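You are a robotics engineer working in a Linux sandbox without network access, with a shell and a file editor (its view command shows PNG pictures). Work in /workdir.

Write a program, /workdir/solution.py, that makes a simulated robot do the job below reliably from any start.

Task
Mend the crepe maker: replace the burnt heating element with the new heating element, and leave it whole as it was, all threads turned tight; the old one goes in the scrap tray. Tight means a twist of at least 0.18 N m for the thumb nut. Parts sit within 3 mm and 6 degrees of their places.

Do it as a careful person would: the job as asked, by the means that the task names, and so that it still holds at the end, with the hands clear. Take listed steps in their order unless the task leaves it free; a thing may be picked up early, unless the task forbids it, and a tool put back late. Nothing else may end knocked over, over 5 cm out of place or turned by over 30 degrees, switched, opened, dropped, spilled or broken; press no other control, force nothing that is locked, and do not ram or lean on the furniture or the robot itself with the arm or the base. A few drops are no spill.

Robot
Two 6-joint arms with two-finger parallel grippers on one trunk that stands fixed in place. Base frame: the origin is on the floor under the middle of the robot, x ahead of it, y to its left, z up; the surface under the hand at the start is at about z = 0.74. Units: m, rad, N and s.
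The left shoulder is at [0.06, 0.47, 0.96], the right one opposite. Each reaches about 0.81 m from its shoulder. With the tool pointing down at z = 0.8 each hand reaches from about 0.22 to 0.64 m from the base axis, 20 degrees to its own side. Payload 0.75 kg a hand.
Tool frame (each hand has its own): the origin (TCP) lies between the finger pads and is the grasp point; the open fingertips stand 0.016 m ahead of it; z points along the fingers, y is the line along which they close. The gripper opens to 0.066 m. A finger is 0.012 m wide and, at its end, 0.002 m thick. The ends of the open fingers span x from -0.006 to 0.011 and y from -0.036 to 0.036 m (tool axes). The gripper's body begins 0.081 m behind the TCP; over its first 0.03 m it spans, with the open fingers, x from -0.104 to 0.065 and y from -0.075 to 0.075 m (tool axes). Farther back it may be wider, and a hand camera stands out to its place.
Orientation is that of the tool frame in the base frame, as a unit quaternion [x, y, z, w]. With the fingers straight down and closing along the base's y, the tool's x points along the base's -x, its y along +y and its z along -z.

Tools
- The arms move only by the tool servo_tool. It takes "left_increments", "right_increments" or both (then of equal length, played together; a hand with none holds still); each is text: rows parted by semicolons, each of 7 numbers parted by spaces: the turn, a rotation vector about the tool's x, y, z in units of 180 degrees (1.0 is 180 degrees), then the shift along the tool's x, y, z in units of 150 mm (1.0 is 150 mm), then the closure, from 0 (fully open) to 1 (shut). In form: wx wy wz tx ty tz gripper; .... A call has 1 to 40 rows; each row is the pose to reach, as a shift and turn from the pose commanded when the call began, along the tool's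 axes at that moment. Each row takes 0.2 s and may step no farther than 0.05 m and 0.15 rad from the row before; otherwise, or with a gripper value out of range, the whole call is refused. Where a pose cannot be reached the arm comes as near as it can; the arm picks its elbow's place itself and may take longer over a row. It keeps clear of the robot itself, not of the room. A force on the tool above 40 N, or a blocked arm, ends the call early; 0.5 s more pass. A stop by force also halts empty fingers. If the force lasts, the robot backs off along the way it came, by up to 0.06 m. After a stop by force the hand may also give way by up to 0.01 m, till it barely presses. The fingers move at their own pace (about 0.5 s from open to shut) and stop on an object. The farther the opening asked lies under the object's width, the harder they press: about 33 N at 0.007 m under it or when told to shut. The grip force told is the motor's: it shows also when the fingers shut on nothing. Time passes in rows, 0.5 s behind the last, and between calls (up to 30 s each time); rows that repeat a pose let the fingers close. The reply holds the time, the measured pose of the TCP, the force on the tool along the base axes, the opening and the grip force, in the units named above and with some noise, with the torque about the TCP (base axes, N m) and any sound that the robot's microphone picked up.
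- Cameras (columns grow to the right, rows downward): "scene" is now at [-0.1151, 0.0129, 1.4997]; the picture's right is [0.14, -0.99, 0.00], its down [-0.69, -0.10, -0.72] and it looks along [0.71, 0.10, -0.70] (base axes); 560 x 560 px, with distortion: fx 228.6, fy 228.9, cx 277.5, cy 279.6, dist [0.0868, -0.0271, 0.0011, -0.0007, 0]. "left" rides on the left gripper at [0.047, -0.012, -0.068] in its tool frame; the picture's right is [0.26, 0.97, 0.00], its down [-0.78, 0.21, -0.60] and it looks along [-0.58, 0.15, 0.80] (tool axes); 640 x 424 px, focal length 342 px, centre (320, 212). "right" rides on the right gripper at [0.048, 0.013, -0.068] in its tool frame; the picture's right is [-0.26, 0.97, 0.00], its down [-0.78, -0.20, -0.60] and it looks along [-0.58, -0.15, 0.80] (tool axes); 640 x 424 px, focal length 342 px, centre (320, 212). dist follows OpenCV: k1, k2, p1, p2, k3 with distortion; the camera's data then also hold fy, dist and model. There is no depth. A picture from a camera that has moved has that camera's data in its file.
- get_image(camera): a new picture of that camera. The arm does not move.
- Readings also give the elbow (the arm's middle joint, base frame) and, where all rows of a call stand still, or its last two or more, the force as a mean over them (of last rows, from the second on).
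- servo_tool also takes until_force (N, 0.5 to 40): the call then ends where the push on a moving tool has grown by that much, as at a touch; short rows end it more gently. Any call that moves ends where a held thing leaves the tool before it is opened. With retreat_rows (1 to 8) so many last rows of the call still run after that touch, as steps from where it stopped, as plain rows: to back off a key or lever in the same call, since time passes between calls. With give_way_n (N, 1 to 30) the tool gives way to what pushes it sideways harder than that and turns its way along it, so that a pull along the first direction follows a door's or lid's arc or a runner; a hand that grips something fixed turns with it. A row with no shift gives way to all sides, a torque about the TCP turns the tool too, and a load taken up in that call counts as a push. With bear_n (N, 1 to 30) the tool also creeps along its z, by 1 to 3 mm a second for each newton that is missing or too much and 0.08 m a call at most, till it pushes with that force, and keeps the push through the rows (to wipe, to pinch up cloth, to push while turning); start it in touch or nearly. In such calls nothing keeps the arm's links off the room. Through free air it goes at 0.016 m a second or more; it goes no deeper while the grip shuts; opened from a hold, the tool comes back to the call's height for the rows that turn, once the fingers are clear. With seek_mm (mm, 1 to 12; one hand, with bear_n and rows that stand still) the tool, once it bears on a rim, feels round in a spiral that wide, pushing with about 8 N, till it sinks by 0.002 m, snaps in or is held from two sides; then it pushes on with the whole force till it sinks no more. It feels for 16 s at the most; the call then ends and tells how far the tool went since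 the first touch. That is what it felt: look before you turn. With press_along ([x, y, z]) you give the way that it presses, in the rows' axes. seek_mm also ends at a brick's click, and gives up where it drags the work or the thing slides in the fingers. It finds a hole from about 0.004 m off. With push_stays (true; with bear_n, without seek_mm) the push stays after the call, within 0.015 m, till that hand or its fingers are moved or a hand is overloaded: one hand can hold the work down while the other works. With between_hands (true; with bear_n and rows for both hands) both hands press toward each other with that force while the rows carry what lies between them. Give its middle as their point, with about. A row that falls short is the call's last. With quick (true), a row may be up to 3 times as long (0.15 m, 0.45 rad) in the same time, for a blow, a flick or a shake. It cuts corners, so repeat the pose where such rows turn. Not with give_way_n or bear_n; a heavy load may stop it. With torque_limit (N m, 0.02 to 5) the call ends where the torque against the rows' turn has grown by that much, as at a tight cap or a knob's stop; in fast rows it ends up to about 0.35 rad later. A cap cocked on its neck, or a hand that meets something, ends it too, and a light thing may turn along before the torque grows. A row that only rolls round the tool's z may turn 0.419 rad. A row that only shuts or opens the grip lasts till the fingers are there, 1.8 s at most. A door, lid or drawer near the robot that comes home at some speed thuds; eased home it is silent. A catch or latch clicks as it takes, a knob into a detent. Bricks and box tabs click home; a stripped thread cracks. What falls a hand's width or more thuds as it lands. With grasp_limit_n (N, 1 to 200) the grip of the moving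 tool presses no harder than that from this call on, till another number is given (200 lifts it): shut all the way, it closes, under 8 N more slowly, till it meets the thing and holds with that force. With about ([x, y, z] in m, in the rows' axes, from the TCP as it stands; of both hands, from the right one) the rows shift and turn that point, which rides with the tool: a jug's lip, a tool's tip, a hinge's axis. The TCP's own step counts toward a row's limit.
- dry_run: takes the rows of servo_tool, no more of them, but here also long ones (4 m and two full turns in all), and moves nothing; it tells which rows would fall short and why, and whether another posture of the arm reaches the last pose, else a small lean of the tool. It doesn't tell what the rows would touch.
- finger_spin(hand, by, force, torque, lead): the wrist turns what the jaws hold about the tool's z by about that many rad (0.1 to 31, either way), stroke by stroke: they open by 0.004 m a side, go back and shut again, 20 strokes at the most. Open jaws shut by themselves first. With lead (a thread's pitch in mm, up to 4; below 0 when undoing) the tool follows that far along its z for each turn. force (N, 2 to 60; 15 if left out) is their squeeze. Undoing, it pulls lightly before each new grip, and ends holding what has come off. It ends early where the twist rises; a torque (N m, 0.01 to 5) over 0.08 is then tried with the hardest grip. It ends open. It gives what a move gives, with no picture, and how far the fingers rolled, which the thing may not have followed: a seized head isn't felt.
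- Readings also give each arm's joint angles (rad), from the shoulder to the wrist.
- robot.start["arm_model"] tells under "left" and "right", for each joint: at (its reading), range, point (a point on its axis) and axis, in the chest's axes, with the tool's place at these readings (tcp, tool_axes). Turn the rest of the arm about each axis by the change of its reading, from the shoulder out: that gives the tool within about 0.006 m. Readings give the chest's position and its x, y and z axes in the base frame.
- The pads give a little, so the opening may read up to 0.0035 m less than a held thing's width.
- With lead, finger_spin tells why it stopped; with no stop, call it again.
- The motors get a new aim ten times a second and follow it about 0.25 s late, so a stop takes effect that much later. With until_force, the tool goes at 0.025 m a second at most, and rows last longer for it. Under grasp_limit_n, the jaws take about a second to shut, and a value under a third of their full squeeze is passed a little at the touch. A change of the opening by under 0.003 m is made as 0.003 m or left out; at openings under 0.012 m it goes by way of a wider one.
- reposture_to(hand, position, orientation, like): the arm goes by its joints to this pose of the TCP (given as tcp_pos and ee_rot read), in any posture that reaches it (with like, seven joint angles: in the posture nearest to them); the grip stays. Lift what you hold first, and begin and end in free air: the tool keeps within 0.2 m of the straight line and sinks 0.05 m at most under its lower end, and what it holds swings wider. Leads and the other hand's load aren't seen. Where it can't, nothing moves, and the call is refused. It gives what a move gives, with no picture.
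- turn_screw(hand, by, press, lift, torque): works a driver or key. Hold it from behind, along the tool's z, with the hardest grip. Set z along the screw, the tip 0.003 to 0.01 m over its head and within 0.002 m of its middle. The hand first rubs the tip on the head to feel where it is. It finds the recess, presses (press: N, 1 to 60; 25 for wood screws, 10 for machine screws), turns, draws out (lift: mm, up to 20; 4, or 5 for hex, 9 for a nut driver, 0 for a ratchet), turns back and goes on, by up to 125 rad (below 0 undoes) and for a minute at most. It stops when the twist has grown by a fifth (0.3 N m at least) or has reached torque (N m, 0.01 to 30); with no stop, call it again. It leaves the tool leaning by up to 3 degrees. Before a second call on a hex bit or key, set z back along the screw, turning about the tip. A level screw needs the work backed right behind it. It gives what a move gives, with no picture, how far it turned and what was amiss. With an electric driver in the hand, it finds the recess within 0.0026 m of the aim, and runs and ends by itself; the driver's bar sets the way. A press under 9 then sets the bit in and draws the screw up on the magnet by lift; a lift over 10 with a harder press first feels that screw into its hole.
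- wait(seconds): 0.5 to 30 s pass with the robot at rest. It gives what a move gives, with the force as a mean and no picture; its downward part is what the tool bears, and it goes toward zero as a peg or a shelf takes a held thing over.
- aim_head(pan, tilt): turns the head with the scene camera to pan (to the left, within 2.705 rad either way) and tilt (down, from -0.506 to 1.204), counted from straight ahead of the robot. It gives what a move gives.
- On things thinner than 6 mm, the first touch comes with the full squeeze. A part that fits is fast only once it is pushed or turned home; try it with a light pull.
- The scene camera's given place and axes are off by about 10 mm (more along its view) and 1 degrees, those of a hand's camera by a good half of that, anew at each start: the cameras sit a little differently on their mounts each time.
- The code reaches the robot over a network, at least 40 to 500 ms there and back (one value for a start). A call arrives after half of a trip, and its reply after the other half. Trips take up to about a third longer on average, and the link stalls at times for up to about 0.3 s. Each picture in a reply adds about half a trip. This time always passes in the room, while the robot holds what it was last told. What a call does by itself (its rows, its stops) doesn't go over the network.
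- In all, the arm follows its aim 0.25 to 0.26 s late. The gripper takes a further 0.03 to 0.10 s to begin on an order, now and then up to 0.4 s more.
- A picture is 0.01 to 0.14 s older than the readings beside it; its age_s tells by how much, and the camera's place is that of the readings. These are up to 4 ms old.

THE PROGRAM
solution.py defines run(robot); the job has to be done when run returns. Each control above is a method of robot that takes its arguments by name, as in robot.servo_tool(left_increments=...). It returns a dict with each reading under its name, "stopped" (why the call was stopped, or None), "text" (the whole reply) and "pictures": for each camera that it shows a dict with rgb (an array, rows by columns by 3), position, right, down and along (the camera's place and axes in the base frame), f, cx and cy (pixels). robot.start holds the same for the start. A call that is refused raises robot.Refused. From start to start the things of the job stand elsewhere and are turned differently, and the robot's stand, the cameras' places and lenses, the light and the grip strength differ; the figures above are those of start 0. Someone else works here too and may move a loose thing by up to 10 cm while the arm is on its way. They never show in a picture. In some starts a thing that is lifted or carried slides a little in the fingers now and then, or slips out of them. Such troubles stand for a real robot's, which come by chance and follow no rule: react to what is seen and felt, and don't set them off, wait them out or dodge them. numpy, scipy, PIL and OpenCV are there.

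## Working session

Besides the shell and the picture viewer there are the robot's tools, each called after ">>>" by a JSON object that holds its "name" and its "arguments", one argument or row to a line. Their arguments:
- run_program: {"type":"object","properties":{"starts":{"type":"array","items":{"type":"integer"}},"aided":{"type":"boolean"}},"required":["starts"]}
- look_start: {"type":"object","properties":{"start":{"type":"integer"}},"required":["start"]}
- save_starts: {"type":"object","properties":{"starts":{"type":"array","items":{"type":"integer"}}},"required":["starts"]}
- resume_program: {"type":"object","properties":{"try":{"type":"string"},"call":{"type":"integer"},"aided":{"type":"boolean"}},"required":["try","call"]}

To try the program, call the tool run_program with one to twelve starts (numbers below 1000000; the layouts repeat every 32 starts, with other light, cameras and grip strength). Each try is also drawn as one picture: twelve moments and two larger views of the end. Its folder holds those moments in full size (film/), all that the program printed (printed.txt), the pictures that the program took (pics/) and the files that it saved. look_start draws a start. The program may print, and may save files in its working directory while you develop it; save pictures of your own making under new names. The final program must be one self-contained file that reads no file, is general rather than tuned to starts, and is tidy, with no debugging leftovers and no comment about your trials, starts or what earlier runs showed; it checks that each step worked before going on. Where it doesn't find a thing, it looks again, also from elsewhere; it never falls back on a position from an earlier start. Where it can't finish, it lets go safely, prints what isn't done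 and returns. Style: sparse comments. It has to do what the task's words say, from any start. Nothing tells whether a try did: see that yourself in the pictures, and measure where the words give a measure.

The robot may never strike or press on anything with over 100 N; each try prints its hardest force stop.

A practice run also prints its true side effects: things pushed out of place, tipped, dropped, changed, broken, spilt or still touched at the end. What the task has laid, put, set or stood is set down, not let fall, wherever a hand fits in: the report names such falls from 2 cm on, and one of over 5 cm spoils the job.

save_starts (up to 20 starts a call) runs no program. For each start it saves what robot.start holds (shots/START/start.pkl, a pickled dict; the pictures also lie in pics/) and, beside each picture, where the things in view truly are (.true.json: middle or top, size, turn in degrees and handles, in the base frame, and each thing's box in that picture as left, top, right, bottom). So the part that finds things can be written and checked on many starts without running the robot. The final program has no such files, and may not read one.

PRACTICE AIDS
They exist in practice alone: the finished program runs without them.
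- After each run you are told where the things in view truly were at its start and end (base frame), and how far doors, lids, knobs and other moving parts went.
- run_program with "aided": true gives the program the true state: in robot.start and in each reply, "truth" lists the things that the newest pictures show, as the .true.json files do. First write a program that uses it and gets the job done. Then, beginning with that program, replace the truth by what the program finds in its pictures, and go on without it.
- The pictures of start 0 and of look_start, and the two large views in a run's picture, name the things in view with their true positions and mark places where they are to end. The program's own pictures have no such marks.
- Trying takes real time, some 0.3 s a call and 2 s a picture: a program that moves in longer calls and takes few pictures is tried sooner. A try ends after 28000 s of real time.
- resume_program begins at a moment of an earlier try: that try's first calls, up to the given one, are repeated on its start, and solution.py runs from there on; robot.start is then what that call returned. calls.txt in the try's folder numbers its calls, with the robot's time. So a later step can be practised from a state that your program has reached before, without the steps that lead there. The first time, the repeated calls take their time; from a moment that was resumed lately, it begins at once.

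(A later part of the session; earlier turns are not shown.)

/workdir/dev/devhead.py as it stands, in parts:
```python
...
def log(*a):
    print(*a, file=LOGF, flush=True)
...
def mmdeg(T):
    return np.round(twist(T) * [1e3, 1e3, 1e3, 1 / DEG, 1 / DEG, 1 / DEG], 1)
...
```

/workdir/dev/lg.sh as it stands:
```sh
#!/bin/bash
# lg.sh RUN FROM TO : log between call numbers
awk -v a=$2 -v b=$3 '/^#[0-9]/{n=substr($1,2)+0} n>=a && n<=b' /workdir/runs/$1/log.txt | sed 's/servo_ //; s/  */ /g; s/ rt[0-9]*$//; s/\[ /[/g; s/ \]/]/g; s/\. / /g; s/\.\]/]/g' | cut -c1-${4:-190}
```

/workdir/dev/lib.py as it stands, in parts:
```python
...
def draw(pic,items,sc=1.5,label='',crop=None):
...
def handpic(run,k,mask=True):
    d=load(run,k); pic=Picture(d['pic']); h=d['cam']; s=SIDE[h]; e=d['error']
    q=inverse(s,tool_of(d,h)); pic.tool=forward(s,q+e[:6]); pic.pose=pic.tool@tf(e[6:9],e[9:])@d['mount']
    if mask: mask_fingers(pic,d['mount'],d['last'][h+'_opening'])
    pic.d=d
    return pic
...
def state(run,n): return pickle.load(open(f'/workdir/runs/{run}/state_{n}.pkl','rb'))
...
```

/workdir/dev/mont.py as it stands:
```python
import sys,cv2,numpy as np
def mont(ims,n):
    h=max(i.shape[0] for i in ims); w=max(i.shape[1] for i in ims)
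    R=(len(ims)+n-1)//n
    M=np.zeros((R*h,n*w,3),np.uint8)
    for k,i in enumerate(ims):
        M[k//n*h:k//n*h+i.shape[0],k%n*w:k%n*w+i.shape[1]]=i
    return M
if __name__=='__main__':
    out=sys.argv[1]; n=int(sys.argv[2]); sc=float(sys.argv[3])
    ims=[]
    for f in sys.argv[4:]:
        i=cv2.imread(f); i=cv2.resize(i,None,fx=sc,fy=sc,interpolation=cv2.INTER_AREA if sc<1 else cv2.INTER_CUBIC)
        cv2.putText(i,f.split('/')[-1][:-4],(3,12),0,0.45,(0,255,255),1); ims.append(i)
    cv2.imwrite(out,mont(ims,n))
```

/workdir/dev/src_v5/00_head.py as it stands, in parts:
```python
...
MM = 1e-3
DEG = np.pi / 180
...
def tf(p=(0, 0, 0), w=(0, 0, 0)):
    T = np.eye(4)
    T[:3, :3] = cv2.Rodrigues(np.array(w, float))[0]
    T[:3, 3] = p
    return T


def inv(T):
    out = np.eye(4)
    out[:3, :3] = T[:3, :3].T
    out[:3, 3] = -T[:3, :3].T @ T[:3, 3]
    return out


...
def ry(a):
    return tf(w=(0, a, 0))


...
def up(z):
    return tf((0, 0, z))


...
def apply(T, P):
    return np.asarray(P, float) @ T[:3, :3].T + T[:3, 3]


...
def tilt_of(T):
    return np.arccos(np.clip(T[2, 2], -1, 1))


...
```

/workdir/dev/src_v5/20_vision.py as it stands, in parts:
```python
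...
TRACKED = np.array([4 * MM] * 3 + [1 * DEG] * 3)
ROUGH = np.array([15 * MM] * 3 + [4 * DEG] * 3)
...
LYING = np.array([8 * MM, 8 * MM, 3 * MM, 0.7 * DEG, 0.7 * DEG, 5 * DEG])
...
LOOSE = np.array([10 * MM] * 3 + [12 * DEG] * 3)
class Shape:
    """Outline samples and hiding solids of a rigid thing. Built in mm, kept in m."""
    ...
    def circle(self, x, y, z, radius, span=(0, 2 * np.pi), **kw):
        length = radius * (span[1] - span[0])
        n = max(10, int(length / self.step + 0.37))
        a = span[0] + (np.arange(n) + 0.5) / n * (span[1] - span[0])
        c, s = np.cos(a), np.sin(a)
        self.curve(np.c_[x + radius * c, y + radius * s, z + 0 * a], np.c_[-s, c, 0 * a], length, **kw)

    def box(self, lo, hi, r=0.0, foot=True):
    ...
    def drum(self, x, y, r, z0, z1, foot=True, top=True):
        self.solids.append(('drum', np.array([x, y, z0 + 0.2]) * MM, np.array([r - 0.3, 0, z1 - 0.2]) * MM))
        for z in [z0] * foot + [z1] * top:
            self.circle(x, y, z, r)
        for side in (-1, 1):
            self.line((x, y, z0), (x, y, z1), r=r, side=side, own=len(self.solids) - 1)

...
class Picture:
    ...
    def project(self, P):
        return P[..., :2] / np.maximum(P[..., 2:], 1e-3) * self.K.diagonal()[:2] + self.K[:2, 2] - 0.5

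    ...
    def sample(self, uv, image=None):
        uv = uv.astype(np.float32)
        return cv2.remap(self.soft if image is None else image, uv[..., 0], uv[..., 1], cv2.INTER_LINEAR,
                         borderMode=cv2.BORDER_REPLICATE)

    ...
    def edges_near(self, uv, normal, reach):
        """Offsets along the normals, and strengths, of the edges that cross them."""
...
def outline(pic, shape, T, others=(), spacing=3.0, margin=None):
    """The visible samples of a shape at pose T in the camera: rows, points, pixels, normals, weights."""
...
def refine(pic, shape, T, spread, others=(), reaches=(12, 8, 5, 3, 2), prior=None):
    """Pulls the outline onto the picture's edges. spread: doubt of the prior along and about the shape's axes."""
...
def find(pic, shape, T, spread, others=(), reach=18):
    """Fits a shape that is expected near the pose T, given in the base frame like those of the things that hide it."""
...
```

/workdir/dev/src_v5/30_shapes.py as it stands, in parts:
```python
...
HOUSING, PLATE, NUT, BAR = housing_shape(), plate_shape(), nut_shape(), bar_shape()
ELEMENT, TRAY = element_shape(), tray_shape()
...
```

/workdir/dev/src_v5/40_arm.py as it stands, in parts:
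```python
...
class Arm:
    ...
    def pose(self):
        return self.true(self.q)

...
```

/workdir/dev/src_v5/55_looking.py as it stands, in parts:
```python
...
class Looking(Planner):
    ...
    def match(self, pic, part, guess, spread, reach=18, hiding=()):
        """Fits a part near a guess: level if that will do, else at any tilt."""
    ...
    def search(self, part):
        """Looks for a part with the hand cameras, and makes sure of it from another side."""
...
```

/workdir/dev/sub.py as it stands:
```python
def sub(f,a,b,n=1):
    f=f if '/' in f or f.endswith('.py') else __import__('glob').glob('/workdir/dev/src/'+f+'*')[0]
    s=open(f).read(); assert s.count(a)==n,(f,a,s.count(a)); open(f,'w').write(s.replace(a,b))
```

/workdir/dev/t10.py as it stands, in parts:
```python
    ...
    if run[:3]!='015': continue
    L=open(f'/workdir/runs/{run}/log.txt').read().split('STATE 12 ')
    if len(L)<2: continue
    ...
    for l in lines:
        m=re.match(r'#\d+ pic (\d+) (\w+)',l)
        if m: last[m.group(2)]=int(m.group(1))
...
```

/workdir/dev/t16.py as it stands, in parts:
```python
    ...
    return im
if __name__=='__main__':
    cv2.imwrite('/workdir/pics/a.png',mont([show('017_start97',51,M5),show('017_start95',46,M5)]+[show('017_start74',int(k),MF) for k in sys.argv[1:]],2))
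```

```bash
cd /workdir/dev; for s in 75 74 82 83 78; do echo == $s; grep -a -E '^slide|^\*\* tow|STATE 16' ../runs/017_start$s/log.txt | sed 's/  */ /g' | cut -c1-120; done; ./lg.sh 017_start85 525 577 170 | grep -v -E '^maker|^seek.* 0\.[0-5]|pic|^load' | cut -c1-100
```

```text
== 75
slide [ 562.5 280. 740. 0. 0. -102.4] [430. 235. 740. -0. -0. -97.]
** tow left -1 180 [ -0. -11. 3.] [19.1, 8.4, -1.6] 0.0362
slide [486.2 250.1 739.9 0. -0. -71.5] [430. 235. 740. -0. -0. -97.]
** tow left 1 174 [-16. -20. 4.] [23.2, 4.6, -3.2] 0.0362
slide [433. 253.6 740. 0. 0. -91.3] [430. 235. 740. -0. -0. -97.]
STATE 16 call 636 rt 4630
slide [431.7 264.9 740.5 -0.1 0.4 -89.4] [ 562.5 280. 740. 0. 0. -102.4]
** tow left -1 180 [ 2. 20. 4.] [-32.1, -4.9, 5.2] 0.036
slide [ 518.5 273.1 739.7 0.1 0.1 -121.6] [ 562.5 280. 740. 0. 0. -102.4]
** tow left 1 180 [21. 15. 5.] [-30.4, 16.9, 3.5] 0.036
slide [ 552.8 260.6 740.1 0.1 0.2 -108.6] [ 562.5 280. 740. 0. 0. -102.4]
== 74
slide [488. 57.6 740. -0. -0. -93.8] [385. 235. 740. -0. -0. -97.]
** tow right 1 157 [-104. 171. 5.] [4.2, 2.8, -1.3] 0.0384
slide [483.8 52.9 739.9 -0. -0. -94.7] [385. 235. 740. -0. -0. -97.]
** tow left -1 180 [ 1. 2. -2.] [8.0, -19.7, -2.8] 0.0359
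slide [421.6 216.9 739.6 -0. 0. -82. ] [385. 235. 740. -0. -0. -97.]
** tow left 1 180 [-2. -2. 4.] [19.8, -15.0, -9.0] 0.0361
slide [386. 237.1 740. -0. 0. -96.7] [385. 235. 740. -0. -0. -97.]
STATE 16 call 620 rt 4518
slide [380.2 241.3 739.3 0. 0.1 -96.3] [488. 57.6 740. -0. -0. -93.8]
** tow right 1 151 [ 46. -44. -0.] [4.9, 0.9, 5.2] 0.0361
slide [393.5 107.6 740.1 -0.2 -0. -73.6] [488. 57.6 740. -0. -0. -93.8]
** tow left -1 180 [4. 5. 6.] [-28.4, 15.1, 3.9] 0.0365
slide [ 465.2 57.3 739.6 -0.1 -0.1 -103.2] [488. 57.6 740. -0. -0. -93.8]
slide [ 464. 58.2 739.9 -0.2 -0.1 -102.9] [488. 57.6 740. -0. -0. -93.8]
slide [ 463.9 58.5 740.1 -0.1 -0. -102.8] [488. 57.6 740. -0. -0. -93.8]
slide [ 464.4 59. 739.8 -0.1 -0.1 -102.9] [488. 57.6 740. -0. -0. -93.8]
slide [ 464.7 59.8 739.9 -0. -0. -102.7] [488. 57.6 740. -0. -0. -93.8]
** tow right 1 174 [ 5. -10. 8.] [-23.9, -10.4, -1.3] 0.0361
slide [485. 64.4 740.3 -0.2 0.1 -94.4] [488. 57.6 740. -0. -0. -93.8]
== 82
slide [474.7 228.2 739.9 -0. -0. -56.2] [385. 235. 740. -0. -0. -97.]
** tow left 1 169 [-6. -8. 1.] [19.7, -0.4, -3.2] 0.0369
slide [374.6 242.7 740. 0. 0. -88.9] [385. 235. 740. -0. -0. -97.]
STATE 16 call 540 rt 3749
slide [372. 242.6 739.3 -0.2 0.3 -89.8] [474.7 228.2 739.9 -0. -0. -56.2]
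** tow left 1 169 [ 0. 11. 6.] [-26.4, 8.5, -0.3] 0.0372
slide [469.9 220. 739.4 0.1 0. -55.4] [474.7 228.2 739.9 -0. -0. -56.2]
== 83
slide [466. 187.8 739.9 -0. -0.1 -63. ] [385. 235. 740. -0. -0. -97.]
** tow left 1 163 [ 0. -1. -0.] [19.6, -15.8, -7.6] 0.0372
slide [376.1 235.1 739.9 0. 0. -92.7] [385. 235. 740. -0. -0. -97.]
STATE 16 call 556 rt 3737
slide [374.4 230. 739.8 0. 0.1 -94.8] [466. 187.8 739.9 -0. -0.1 -63. ]
** tow left 1 163 [9. 2. 9.] [7.9, -4.3, 0.3] 0.036
slide [460.9 191.3 739.2 0.1 0.1 -64.7] [466. 187.8 739.9 -0. -0.1 -63. ]
== 78
slide [477.4 213.3 739.9 -0. -0. -83.7] [400. 235. 740. -0. -0. -97.]
** tow left 1 174 [-5. -8. 1.] [20.3, -6.4, -5.2] 0.0366
slide [ 422.9 239.4 740. 0. 0. -104.8] [400. 235. 740. -0. -0. -97.]
STATE 16 call 539 rt 3633
slide [ 422.4 238.7 739.4 -0.1 0.2 -105. ] [477.4 213.3 739.9 -0. -0. -83.7]
** tow left 1 174 [19. 4. 7.] [-27.9, 19.2, 3.5] 0.036
slide [465.9 210.8 739.4 -0. -0. -87.1] [477.4 213.3 739.9 -0. -0. -83.7]
#525 1013.0 left=27 L[501.4 612.1 801.3] F[0.4, 0.1, 1.6] T[-0.05, 0.06, -0.1] op 54.3/0
spot burnt element 0.94 480 [2.4 -0.9 -1.2 0.7 1 -1.2]
#527 1015.1 left=4 L[504.1 610.1 762.8] F[1.1, -0.6, 1.7] T[0.03, 0.08, 0.03] op 54.3/0
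#528 1016.1 left=1 L[504 610.1 762.3] F[0.8, 0.3, 4.2] T[0.04, 0.14, 0.0] op 39.5/31
#529 1017.3 left=3 L[500.6 609.2 785.5] F[-0.5, -0.5, -4.8] T[-0.01, 0.01, 0.1] op 39.5/31
#531 1024.6 left=31 L[578.9 535 783.2] F[-2.0, -0.7, 1.1] T[-0.05, 0.1, 0.02] op 39.5/31
#533 1026.2 left=3 L[581 534.4 767.8] F[-9.2, -1.3, 0.2] T[-0.02, 0.08, 0.0] op 39.5/31
#534 1027.2 left=1 L[582.8 534.5 767.7] F[-5.3, -2.0, 1.4] T[0.03, 0.13, 0.0] op 57.8/0
#535 1028.6 left=4 L[582.9 534.3 800.9] F[0.7, 0.3, -3.4] T[0.03, -0.08, -0.1] op 57.8/0
spot burnt element 0.83 393 [2.4 1 -2.2 0.8 0 -0]
#537 1034.8 left=26 L[196.4 698.8 990.1] F[2.4, 4.3, 1.5] T[0.03, 0.06, -0.08] op 57.8/0
#538 1040.7 right=26 R[582 -293.3 961.9] F[-9.9, -3.4, -2.2] T[0.02, -0.06, 0.07] op 65.7/0
seek scrap tray 0.89 289 shown 0.94 gap -18.9 [713 -261 738] tilt 3
found scrap tray [713.3 -261.2 726.8 0 0 90.5]
** in tray [0.9488 0.1995 0.0103]
#540 1049.2 right=26 R[201.8 -698 982.5] F[3.2, -3.3, -0.4] T[-0.01, -0.06, -0.01] op 65.7/0
#541 1055.0 left=26 L[583 533.3 801.3] F[0.1, -0.2, 2.5] T[-0.09, 0.1, 0.03] op 54.7/0
spot burnt element 0.86 399 [0.2 0.4 1 0.6 -0.1 -0.1]
#543 1057.1 left=4 L[582.4 535.1 761.8] F[-0.2, -0.7, 3.2] T[0.07, 0.18, -0.06] op 54.7/0
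#544 1057.9 left=1 L[582.3 535.1 761.8] F[-4.1, 0.2, 2.8] T[0.01, -0.15, -0.05] op 54.7/0
#545 1058.6 left=1 L[582.3 535.1 761.8] F[-5.2, -0.4, 4.6] T[0.11, -0.2, 0.04] op 54.7/0
#546 1060.1 left=1 L[582.7 534.5 761.7] F[6.7, 0.9, 6.7] T[0.03, 0.56, -0.05] op 39.5/31
#547 1061.3 left=3 L[579.2 534.1 782.4] F[0.9, -0.2, -5.9] T[-0.04, -0.1, -0.1] op 39.5/31
#549 1064.9 left=13 L[581 537.1 786.7] F[-1.3, -0.3, 0.9] T[-0.03, 0.11, 0.05] op 39.5/31
#551 1066.8 left=4 L[581.2 534.1 766.5] F[-0.8, 0.3, 1.0] T[-0.13, 0.02, 0.04] op 39.5/31
#552 1067.8 left=1 L[580.6 533.4 765.3] F[-5.2, -1.4, 1.2] T[0.03, -0.08, 0.07] op 57.8/0
#553 1069.4 left=4 L[580.3 533.7 797.6] F[1.7, 0.5, -3.9] T[-0.04, -0.09, -0.04] op 57.8/0
spot burnt element 0.86 418 [1.5 -0.6 -2.5 0.7 -0 -0.1]
#555 1075.8 left=27 L[197.6 696.5 989.9] F[3.1, 4.3, 1.3] T[-0.04, 0.08, -0.13] op 57.8/0
#556 1081.8 right=27 R[582 -287 960.4] F[-9.8, -3.2, -2.4] T[0.03, 0.13, 0.03] op 65.7/0
seek scrap tray 0.85 277 shown 0.95 gap -19.6 [713 -262 738] tilt 3
found scrap tray [713.1 -261.6 726.8 0 0 90.5]
** in tray [0.9477 0.2005 0.0101]
#558 1090.3 right=26 R[204 -697.8 982.4] F[3.3, -4.5, 1.1] T[-0.09, 0.04, -0.08] op 65.7/0
#559 1096.2 left=26 L[581.1 531.5 800.5] F[0.4, -0.4, 2.5] T[-0.03, 0.08, 0.07] op 54.7/0
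spot burnt element 0.86 394 [0.2 0.3 1.4 0.7 -0.2 0.1]
#561 1098.3 left=4 L[581.7 535.3 762.4] F[1.5, 0.6, 3.6] T[-0.08, 0.07, -0.05] op 54.7/0
#562 1099.2 left=1 L[581.9 535.2 761.5] F[3.4, 1.0, 6.8] T[0.1, 0.03, 0.06] op 54.7/0
#563 1099.9 left=1 L[581.7 535.1 761.7] F[-4.8, 0.4, 6.1] T[0.18, -0.23, 0.09] op 54.7/0
#564 1100.9 left=1 L[581.9 534.6 761.6] F[6.8, 2.1, 7.9] T[-0.02, 0.58, 0.02] op 39.5/31
#565 1102.1 left=3 L[579.2 532.3 782.7] F[-0.2, 0.5, -6.0] T[-0.01, -0.07, 0.0] op 39.5/32
#567 1105.8 left=13 L[582.7 536.6 788.5] F[0.5, -0.2, 1.5] T[-0.05, 0.1, 0.03] op 39.5/30
#569 1107.7 left=4 L[578.3 535.8 764.4] F[-8.2, -2.5, 2.5] T[0.14, -0.08, 0.08] op 39.5/31
#570 1108.7 left=1 L[578.5 535.9 764.4] F[-3.9, -0.3, 1.6] T[0.01, 0.13, 0.06] op 57.8/0
#571 1110.0 left=4 L[578.5 536.2 796.6] F[0.7, -0.2, -3.1] T[0.1, -0.07, 0.02] op 57.8/0
spot burnt element 0.86 412 [-1.7 0.3 -2.4 0.7 -0 0.3]
#573 1116.7 left=27 L[198.5 697.4 990.1] F[1.5, 3.7, 0.6] T[0.06, 0.02, -0.06] op 57.8/0
#574 1122.7 right=27 R[580.9 -285.7 962.5] F[-9.8, -3.5, -1.2] T[0.04, 0.12, 0.05] op 65.7/0
seek scrap tray 0.81 267 shown 0.95 gap -10.0 [709 -266 744] tilt 1
found scrap tray [709.4 -265.8 732.7 0 0 90.5]
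** in tray [0.9528 0.1995 0.0046]
#576 1131.2 right=26 R[202.6 -697.3 982.4] F[3.9, -4.4, 1.1] T[0.05, -0.06, -0.03] op 65.7/0
#577 1136.3 left=23 L[561.6 534.1 800.8] F[1.1, -0.6, 2.6] T[-0.02, 0.11, 0.01] op 39.5/0
```

```bash
cd /workdir/runs; python3 - <<'E'
import glob,re,collections,numpy as np
D=collections.defaultdict(list)
for f in sorted(glob.glob('01[67]*/log.txt')):
    op=None
    for l in open(f,errors='ignore'):
        m=re.search(r'op ([\d.]+)/',l)
        if m: op=float(m.group(1))
        m=re.match(r'(spot [a-z ]+|load|mount|scene maker|table: maker|\*\* seated [a-z ]+) (\d\.\d\d)( \d+)?',l)
        if m:
            k=m.group(1)
            if k=='load': k+=' %d'%(5*round(op/5))
            k=re.sub('(left|right|inner) thumb ','',k)
            D[k].append((float(m.group(2)),int(m.group(3) or 0),f[4:].split('/')[0][5:]))
for k,v in sorted(D.items()):
    v.sort(); print(k,len(v),'median %.2f'%v[len(v)//2][0],v[:7])
E
```

```text
** seated clamp bar 12 median 0.99 [(0.9, 0, '70'), (0.94, 0, '74'), (0.96, 0, '75'), (0.98, 0, '75'), (0.99, 0, '101'), (0.99, 0, '68'), (0.99, 0, '75')]
** seated new element 9 median 0.90 [(0.84, 0, '82'), (0.88, 0, '101'), (0.88, 0, '70'), (0.88, 0, '74'), (0.9, 0, '83'), (0.91, 0, '78'), (0.91, 0, '85')]
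** seated plate 18 median 0.77 [(0.66, 0, '68'), (0.67, 0, '78'), (0.68, 0, '82'), (0.69, 0, '83'), (0.7, 0, '74'), (0.7, 0, '85'), (0.71, 0, '70')]
load 20 170 median 0.96 [(0.87, 109, '68'), (0.89, 102, '75'), (0.9, 104, '75'), (0.9, 132, '85'), (0.91, 102, '75'), (0.91, 103, '75'), (0.91, 105, '75')]
load 25 712 median 0.94 [(0.44, 119, '65'), (0.63, 196, '95'), (0.64, 205, '95'), (0.71, 122, '68'), (0.73, 98, '70'), (0.74, 99, '68'), (0.77, 125, '68')]
load 30 4 median 0.50 [(0.34, 126, '69'), (0.35, 132, '70'), (0.5, 181, '69'), (0.68, 290, '70')]
load 35 2 median 0.27 [(0.25, 106, '65'), (0.27, 128, '65')]
load 40 11 median 0.95 [(0.63, 274, '101'), (0.64, 281, '101'), (0.91, 336, '85'), (0.93, 355, '85'), (0.94, 354, '85'), (0.95, 349, '85'), (0.95, 354, '85')]
load 55 273 median 0.74 [(0.52, 190, '68'), (0.63, 204, '75'), (0.63, 239, '68'), (0.63, 249, '68'), (0.63, 257, '83'), (0.64, 200, '75'), (0.64, 246, '68')]
mount 64 median 0.99 [(0.9, 0, '83'), (0.91, 0, '101'), (0.94, 0, '95'), (0.95, 0, '86'), (0.96, 0, '70'), (0.96, 0, '91'), (0.97, 0, '65')]
scene maker 24 median 0.92 [(0.85, 316, '78'), (0.86, 247, '75'), (0.86, 274, '82'), (0.88, 322, '97'), (0.88, 323, '97'), (0.88, 325, '91'), (0.89, 323, '97')]
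spot burnt element 83 median 0.95 [(0.6, 376, '91'), (0.62, 325, '91'), (0.65, 422, '91'), (0.67, 434, '91'), (0.67, 436, '91'), (0.7, 371, '82'), (0.72, 418, '91')]
spot clamp bar 43 median 0.99 [(0.86, 242, '68'), (0.9, 238, '75'), (0.9, 240, '70'), (0.91, 245, '75'), (0.95, 253, '70'), (0.96, 239, '75'), (0.96, 257, '82')]
spot new element 112 median 0.92 [(0.2, 107, '69'), (0.28, 149, '69'), (0.3, 134, '69'), (0.44, 99, '65'), (0.48, 251, '70'), (0.49, 288, '75'), (0.8, 359, '91')]
spot nut 607 median 0.96 [(0.8, 158, '68'), (0.87, 139, '97'), (0.88, 140, '101'), (0.88, 141, '101'), (0.88, 141, '91'), (0.89, 135, '70'), (0.89, 140, '74')]
spot plate 48 median 0.82 [(0.71, 299, '82'), (0.71, 357, '83'), (0.73, 340, '85'), (0.75, 317, '82'), (0.75, 393, '70'), (0.76, 386, '101'), (0.77, 302, '75')]
table: maker 67 median 0.91 [(0.85, 271, '82'), (0.85, 309, '78'), (0.85, 314, '78'), (0.86, 274, '82'), (0.86, 321, '91'), (0.86, 326, '68'), (0.87, 254, '75')]
```

```bash
cd /workdir/dev; cat > /tmp/e.py <<'E'
from sub import sub
sub('30',"""    s.drum(0, 0, 109.4, 33.2, 42.3)
    s.drum(0, 0, 107.7, 0, 33.2, top=False)""","""    s.drum(0, 0, 109.4, 34.6, 42.3)
    s.drum(0, 0, 107.7, 0, 34.6, top=False)""")
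E
python3 - < /tmp/e.py; cat > t19.py <<'E'
from lib import *
import re
def entries(run,pat):
    k=None
    for l in open(f'/workdir/runs/{run}/log.txt',errors='ignore'):
        m=re.match(r'#\d+ pic (\d+)',l)
        if m: k=int(m.group(1))
        m=re.match(pat+r' (\d\.\d\d)',l)
        if m: yield k,float(m.group(1))
def overlay(pic,S,fit,label,sc=0.8,others=()):
    im=draw(pic,[],sc,'%s %.2f %d'%(label,fit.share,fit.count))
    rows,P,uv,normal,w=outline(pic,S,fit.T,others)
    off,st=pic.edges_near(uv,normal,2); good=((st>0.2)&(np.abs(off)<1.3)).any(1)
    for u,g in zip(uv,good): cv2.circle(im,tuple(np.round(((u+.5)*sc-.5)*16).astype(int)),12,(0,255,0) if g else (0,0,255),-1,cv2.LINE_AA,4)
    return im
if __name__=='__main__':
    ims=[]
    for run in ['017_start82','017_start83','017_start85']:
        P=state(run,6)['parts']['plate']['pose']
        for k,sh in sorted(entries(run,'spot plate'),key=lambda e:e[1])[:2]:
            pic=handpic(run,k); ims.append(overlay(pic,PLATE,find(pic,PLATE,P,LYING,(),40),'%s %d was %.2f'%(run[4:],k,sh)))
        k,sh=min(entries(run,r'\*\* seated plate'),key=lambda e:e[1]); pic=handpic(run,k); M=pic.d['anchor']
        ims.append(overlay(pic,PLATE,find(pic,PLATE,M@up(.0725),TRACKED*(1,1,1,3,3,3),[(HOUSING,M)]),'%s %d was %.2f'%(run[4:],k,sh),others=[(HOUSING,inv(pic.pose)@M)]))
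    cv2.imwrite('/workdir/pics/a.png',mont(ims,3))
E
python3 t19.py
```

```text
(no output)
```

View /workdir/pics/a.png

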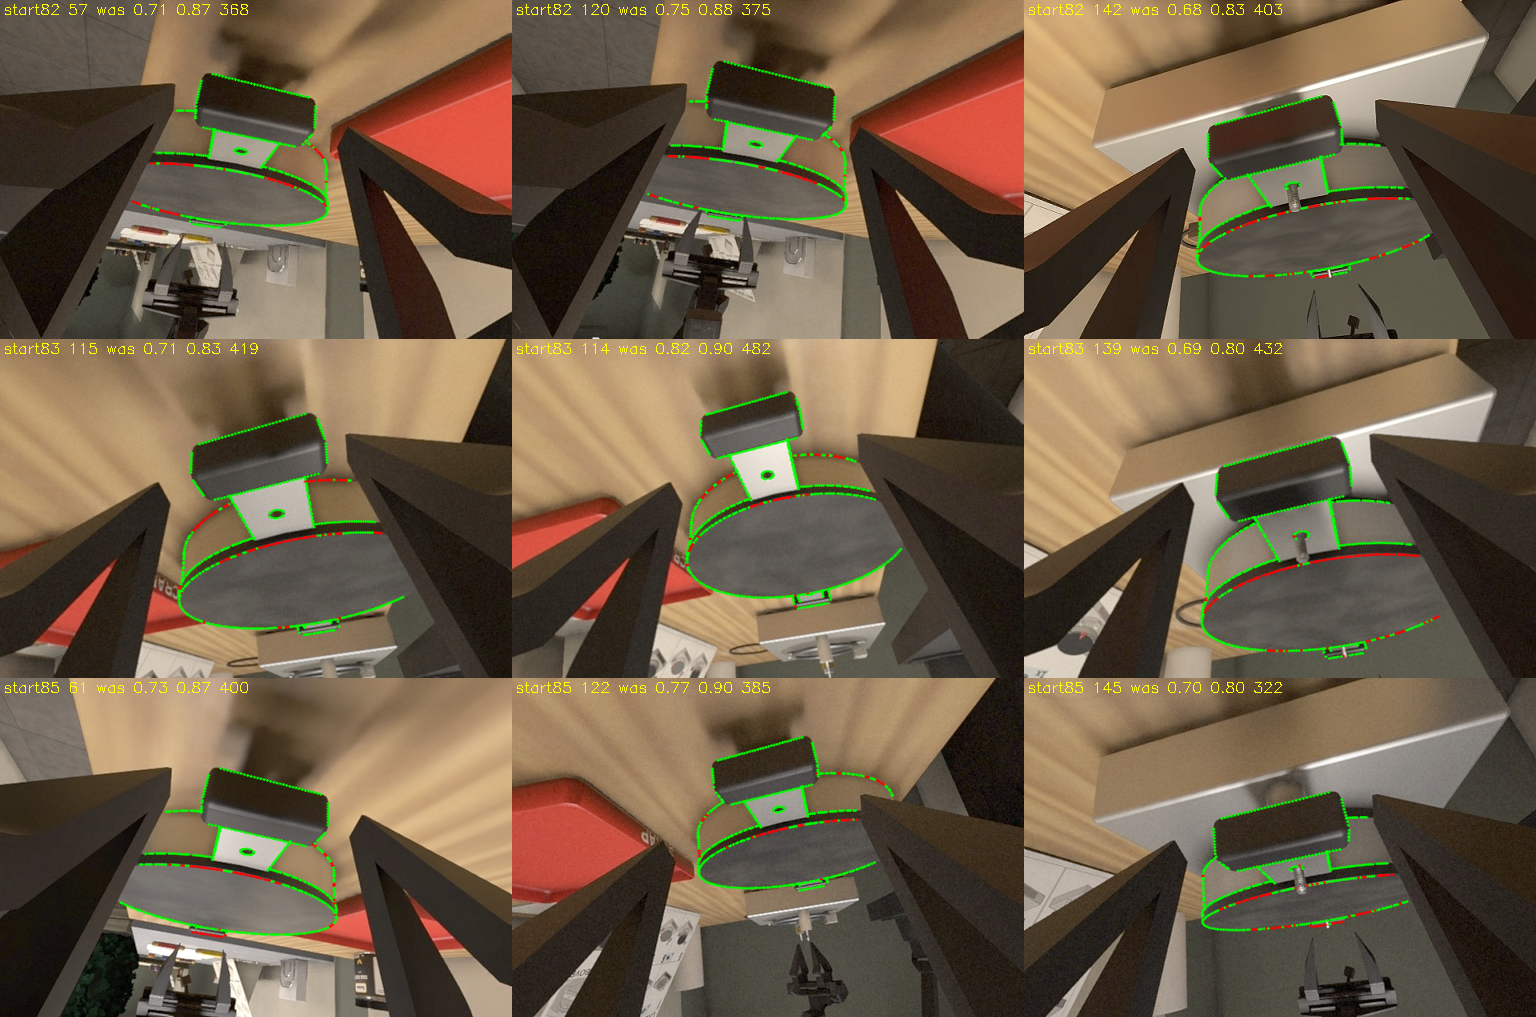

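```bash
cd /workdir/dev; cat > t20.py <<'E'
from t19 import *
def plate(zb,zt,rt,rb):
    s=Shape(); s.drum(0,0,rt,zb,zt); s.drum(0, 0, rb, 0, zb, top=False)
    for g in (-1, 1):
        s.box((100 * g, -17.9, 31), (165 * g, 17.9, 36.5))
        s.box((157.3 * g, -27.7, 21.2), (176.8 * g, 27.7, 41.6), r=3.7)
        s.circle(130 * g, 0, 36.6, 3.9)
    return s
V=[]
for run in ['017_start82','017_start83','017_start85','017_start74','017_start75','017_start78','017_start101']:
    P=state(run,6)['parts']['plate']['pose']
    for k,sh in entries(run,'spot plate'):
        pic=handpic(run,k); V.append((pic,find(pic,PLATE,P,LYING,(),40).T))
    for k,sh in entries(run,r'\*\* seated plate'):
        pic=handpic(run,k); V.append((pic,find(pic,PLATE,pic.d['anchor']@up(.0725),TRACKED).T))
def score(p):
    S=plate(*p); return np.mean([refine(pic,S,T,ROUGH,reaches=(5,3,2)).share for pic,T in V])
p=np.array([34.6,42.3,109.4,107.7]); best=score(p); print(best)
for it in range(3):
    for i in range(4):
        for d in (0.3,-0.3):
            q=p.copy(); q[i]+=d; s=score(q)
            if s>best: p,best=q,s; print(p,best); break
E
python3 t20.py
```

```text
0.8844144663647182
[ 34.9  42.3 109.4 107.7] 0.8986598413170233
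[ 34.9  42.6 109.4 107.7] 0.9056614247287267
[ 34.9  42.6 109.4 107.4] 0.907994805262748
[ 34.6  42.6 109.4 107.4] 0.9136886868309367
[ 34.6  42.9 109.4 107.4] 0.9159247918168589
[ 34.9  42.9 109.4 107.4] 0.9159667697304339
[ 34.9  43.2 109.4 107.4] 0.9160881540297217
```

```bash
cd /workdir/dev; cat > /tmp/e.py <<'E'
from sub import sub
sub('30',"""    s.drum(0, 0, 109.4, 34.6, 42.3)
    s.drum(0, 0, 107.7, 0, 34.6, top=False)""","""    s.drum(0, 0, 109.4, 34.8, 42.8)
    s.drum(0, 0, 107.4, 0, 34.8, top=False)""")
E
python3 - < /tmp/e.py; cat > t21.py <<'E'
from t19 import *
FLIP=up(0.0042)@ry(np.pi)@up(-0.0042)
P0=tf(np.array([433.8,497.3,755.2])*MM,np.array([-2.6,-2.6,11.5])*DEG)
ims=[]
for k in (78,79,82):
    pic=handpic('017_start91',k)
    a=find(pic,ELEMENT,P0,LOOSE,(),40); b=find(pic,ELEMENT,pic.pose@a.T@FLIP,LOOSE,(),40)
    ims+=[overlay(pic,ELEMENT,a,'up',1.1),overlay(pic,ELEMENT,b,'flipped',1.1)]; print(mmdeg(pic.pose@b.T),tilt_of(pic.pose@b.T)/DEG)
    if k>78:
        g=cv2.GaussianBlur(pic.rgb[...,0].astype(np.float32),(0,0),1)
        xs,ys=np.meshgrid(np.arange(-20,20.01,.25),np.arange(-88,-62,.25)); Q=np.dstack([xs,ys,0*xs+.5])*MM
        im=pic.sample(pic.project(apply(b.T,Q)),g); m=(im<0.6*np.median(im))&(np.abs(xs)<17)&(np.abs(ys+75)<9)
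        for s in (-1,1):
            mm=m&(xs*s>0); print(xs[mm].min(),xs[mm].max(),ys[mm].min(),ys[mm].max())
cv2.imwrite('/workdir/pics/a.png',mont(ims,2))
E
python3 t21.py
```

```text
[432.8 498.5 765.3 -17.7 174.8  -9.1] 172.8316506092478
[433.6 497.9 766.1 -17.8 175.   -9.7] 172.6122069502517
-12.0 -5.75 -78.25 -72.0
5.75 12.25 -78.25 -72.0
[433.  497.2 765.9 -18.1 174.9  -9.7] 172.60869560384367
-12.0 -5.5 -78.25 -72.0
5.75 12.25 -78.25 -72.0
```

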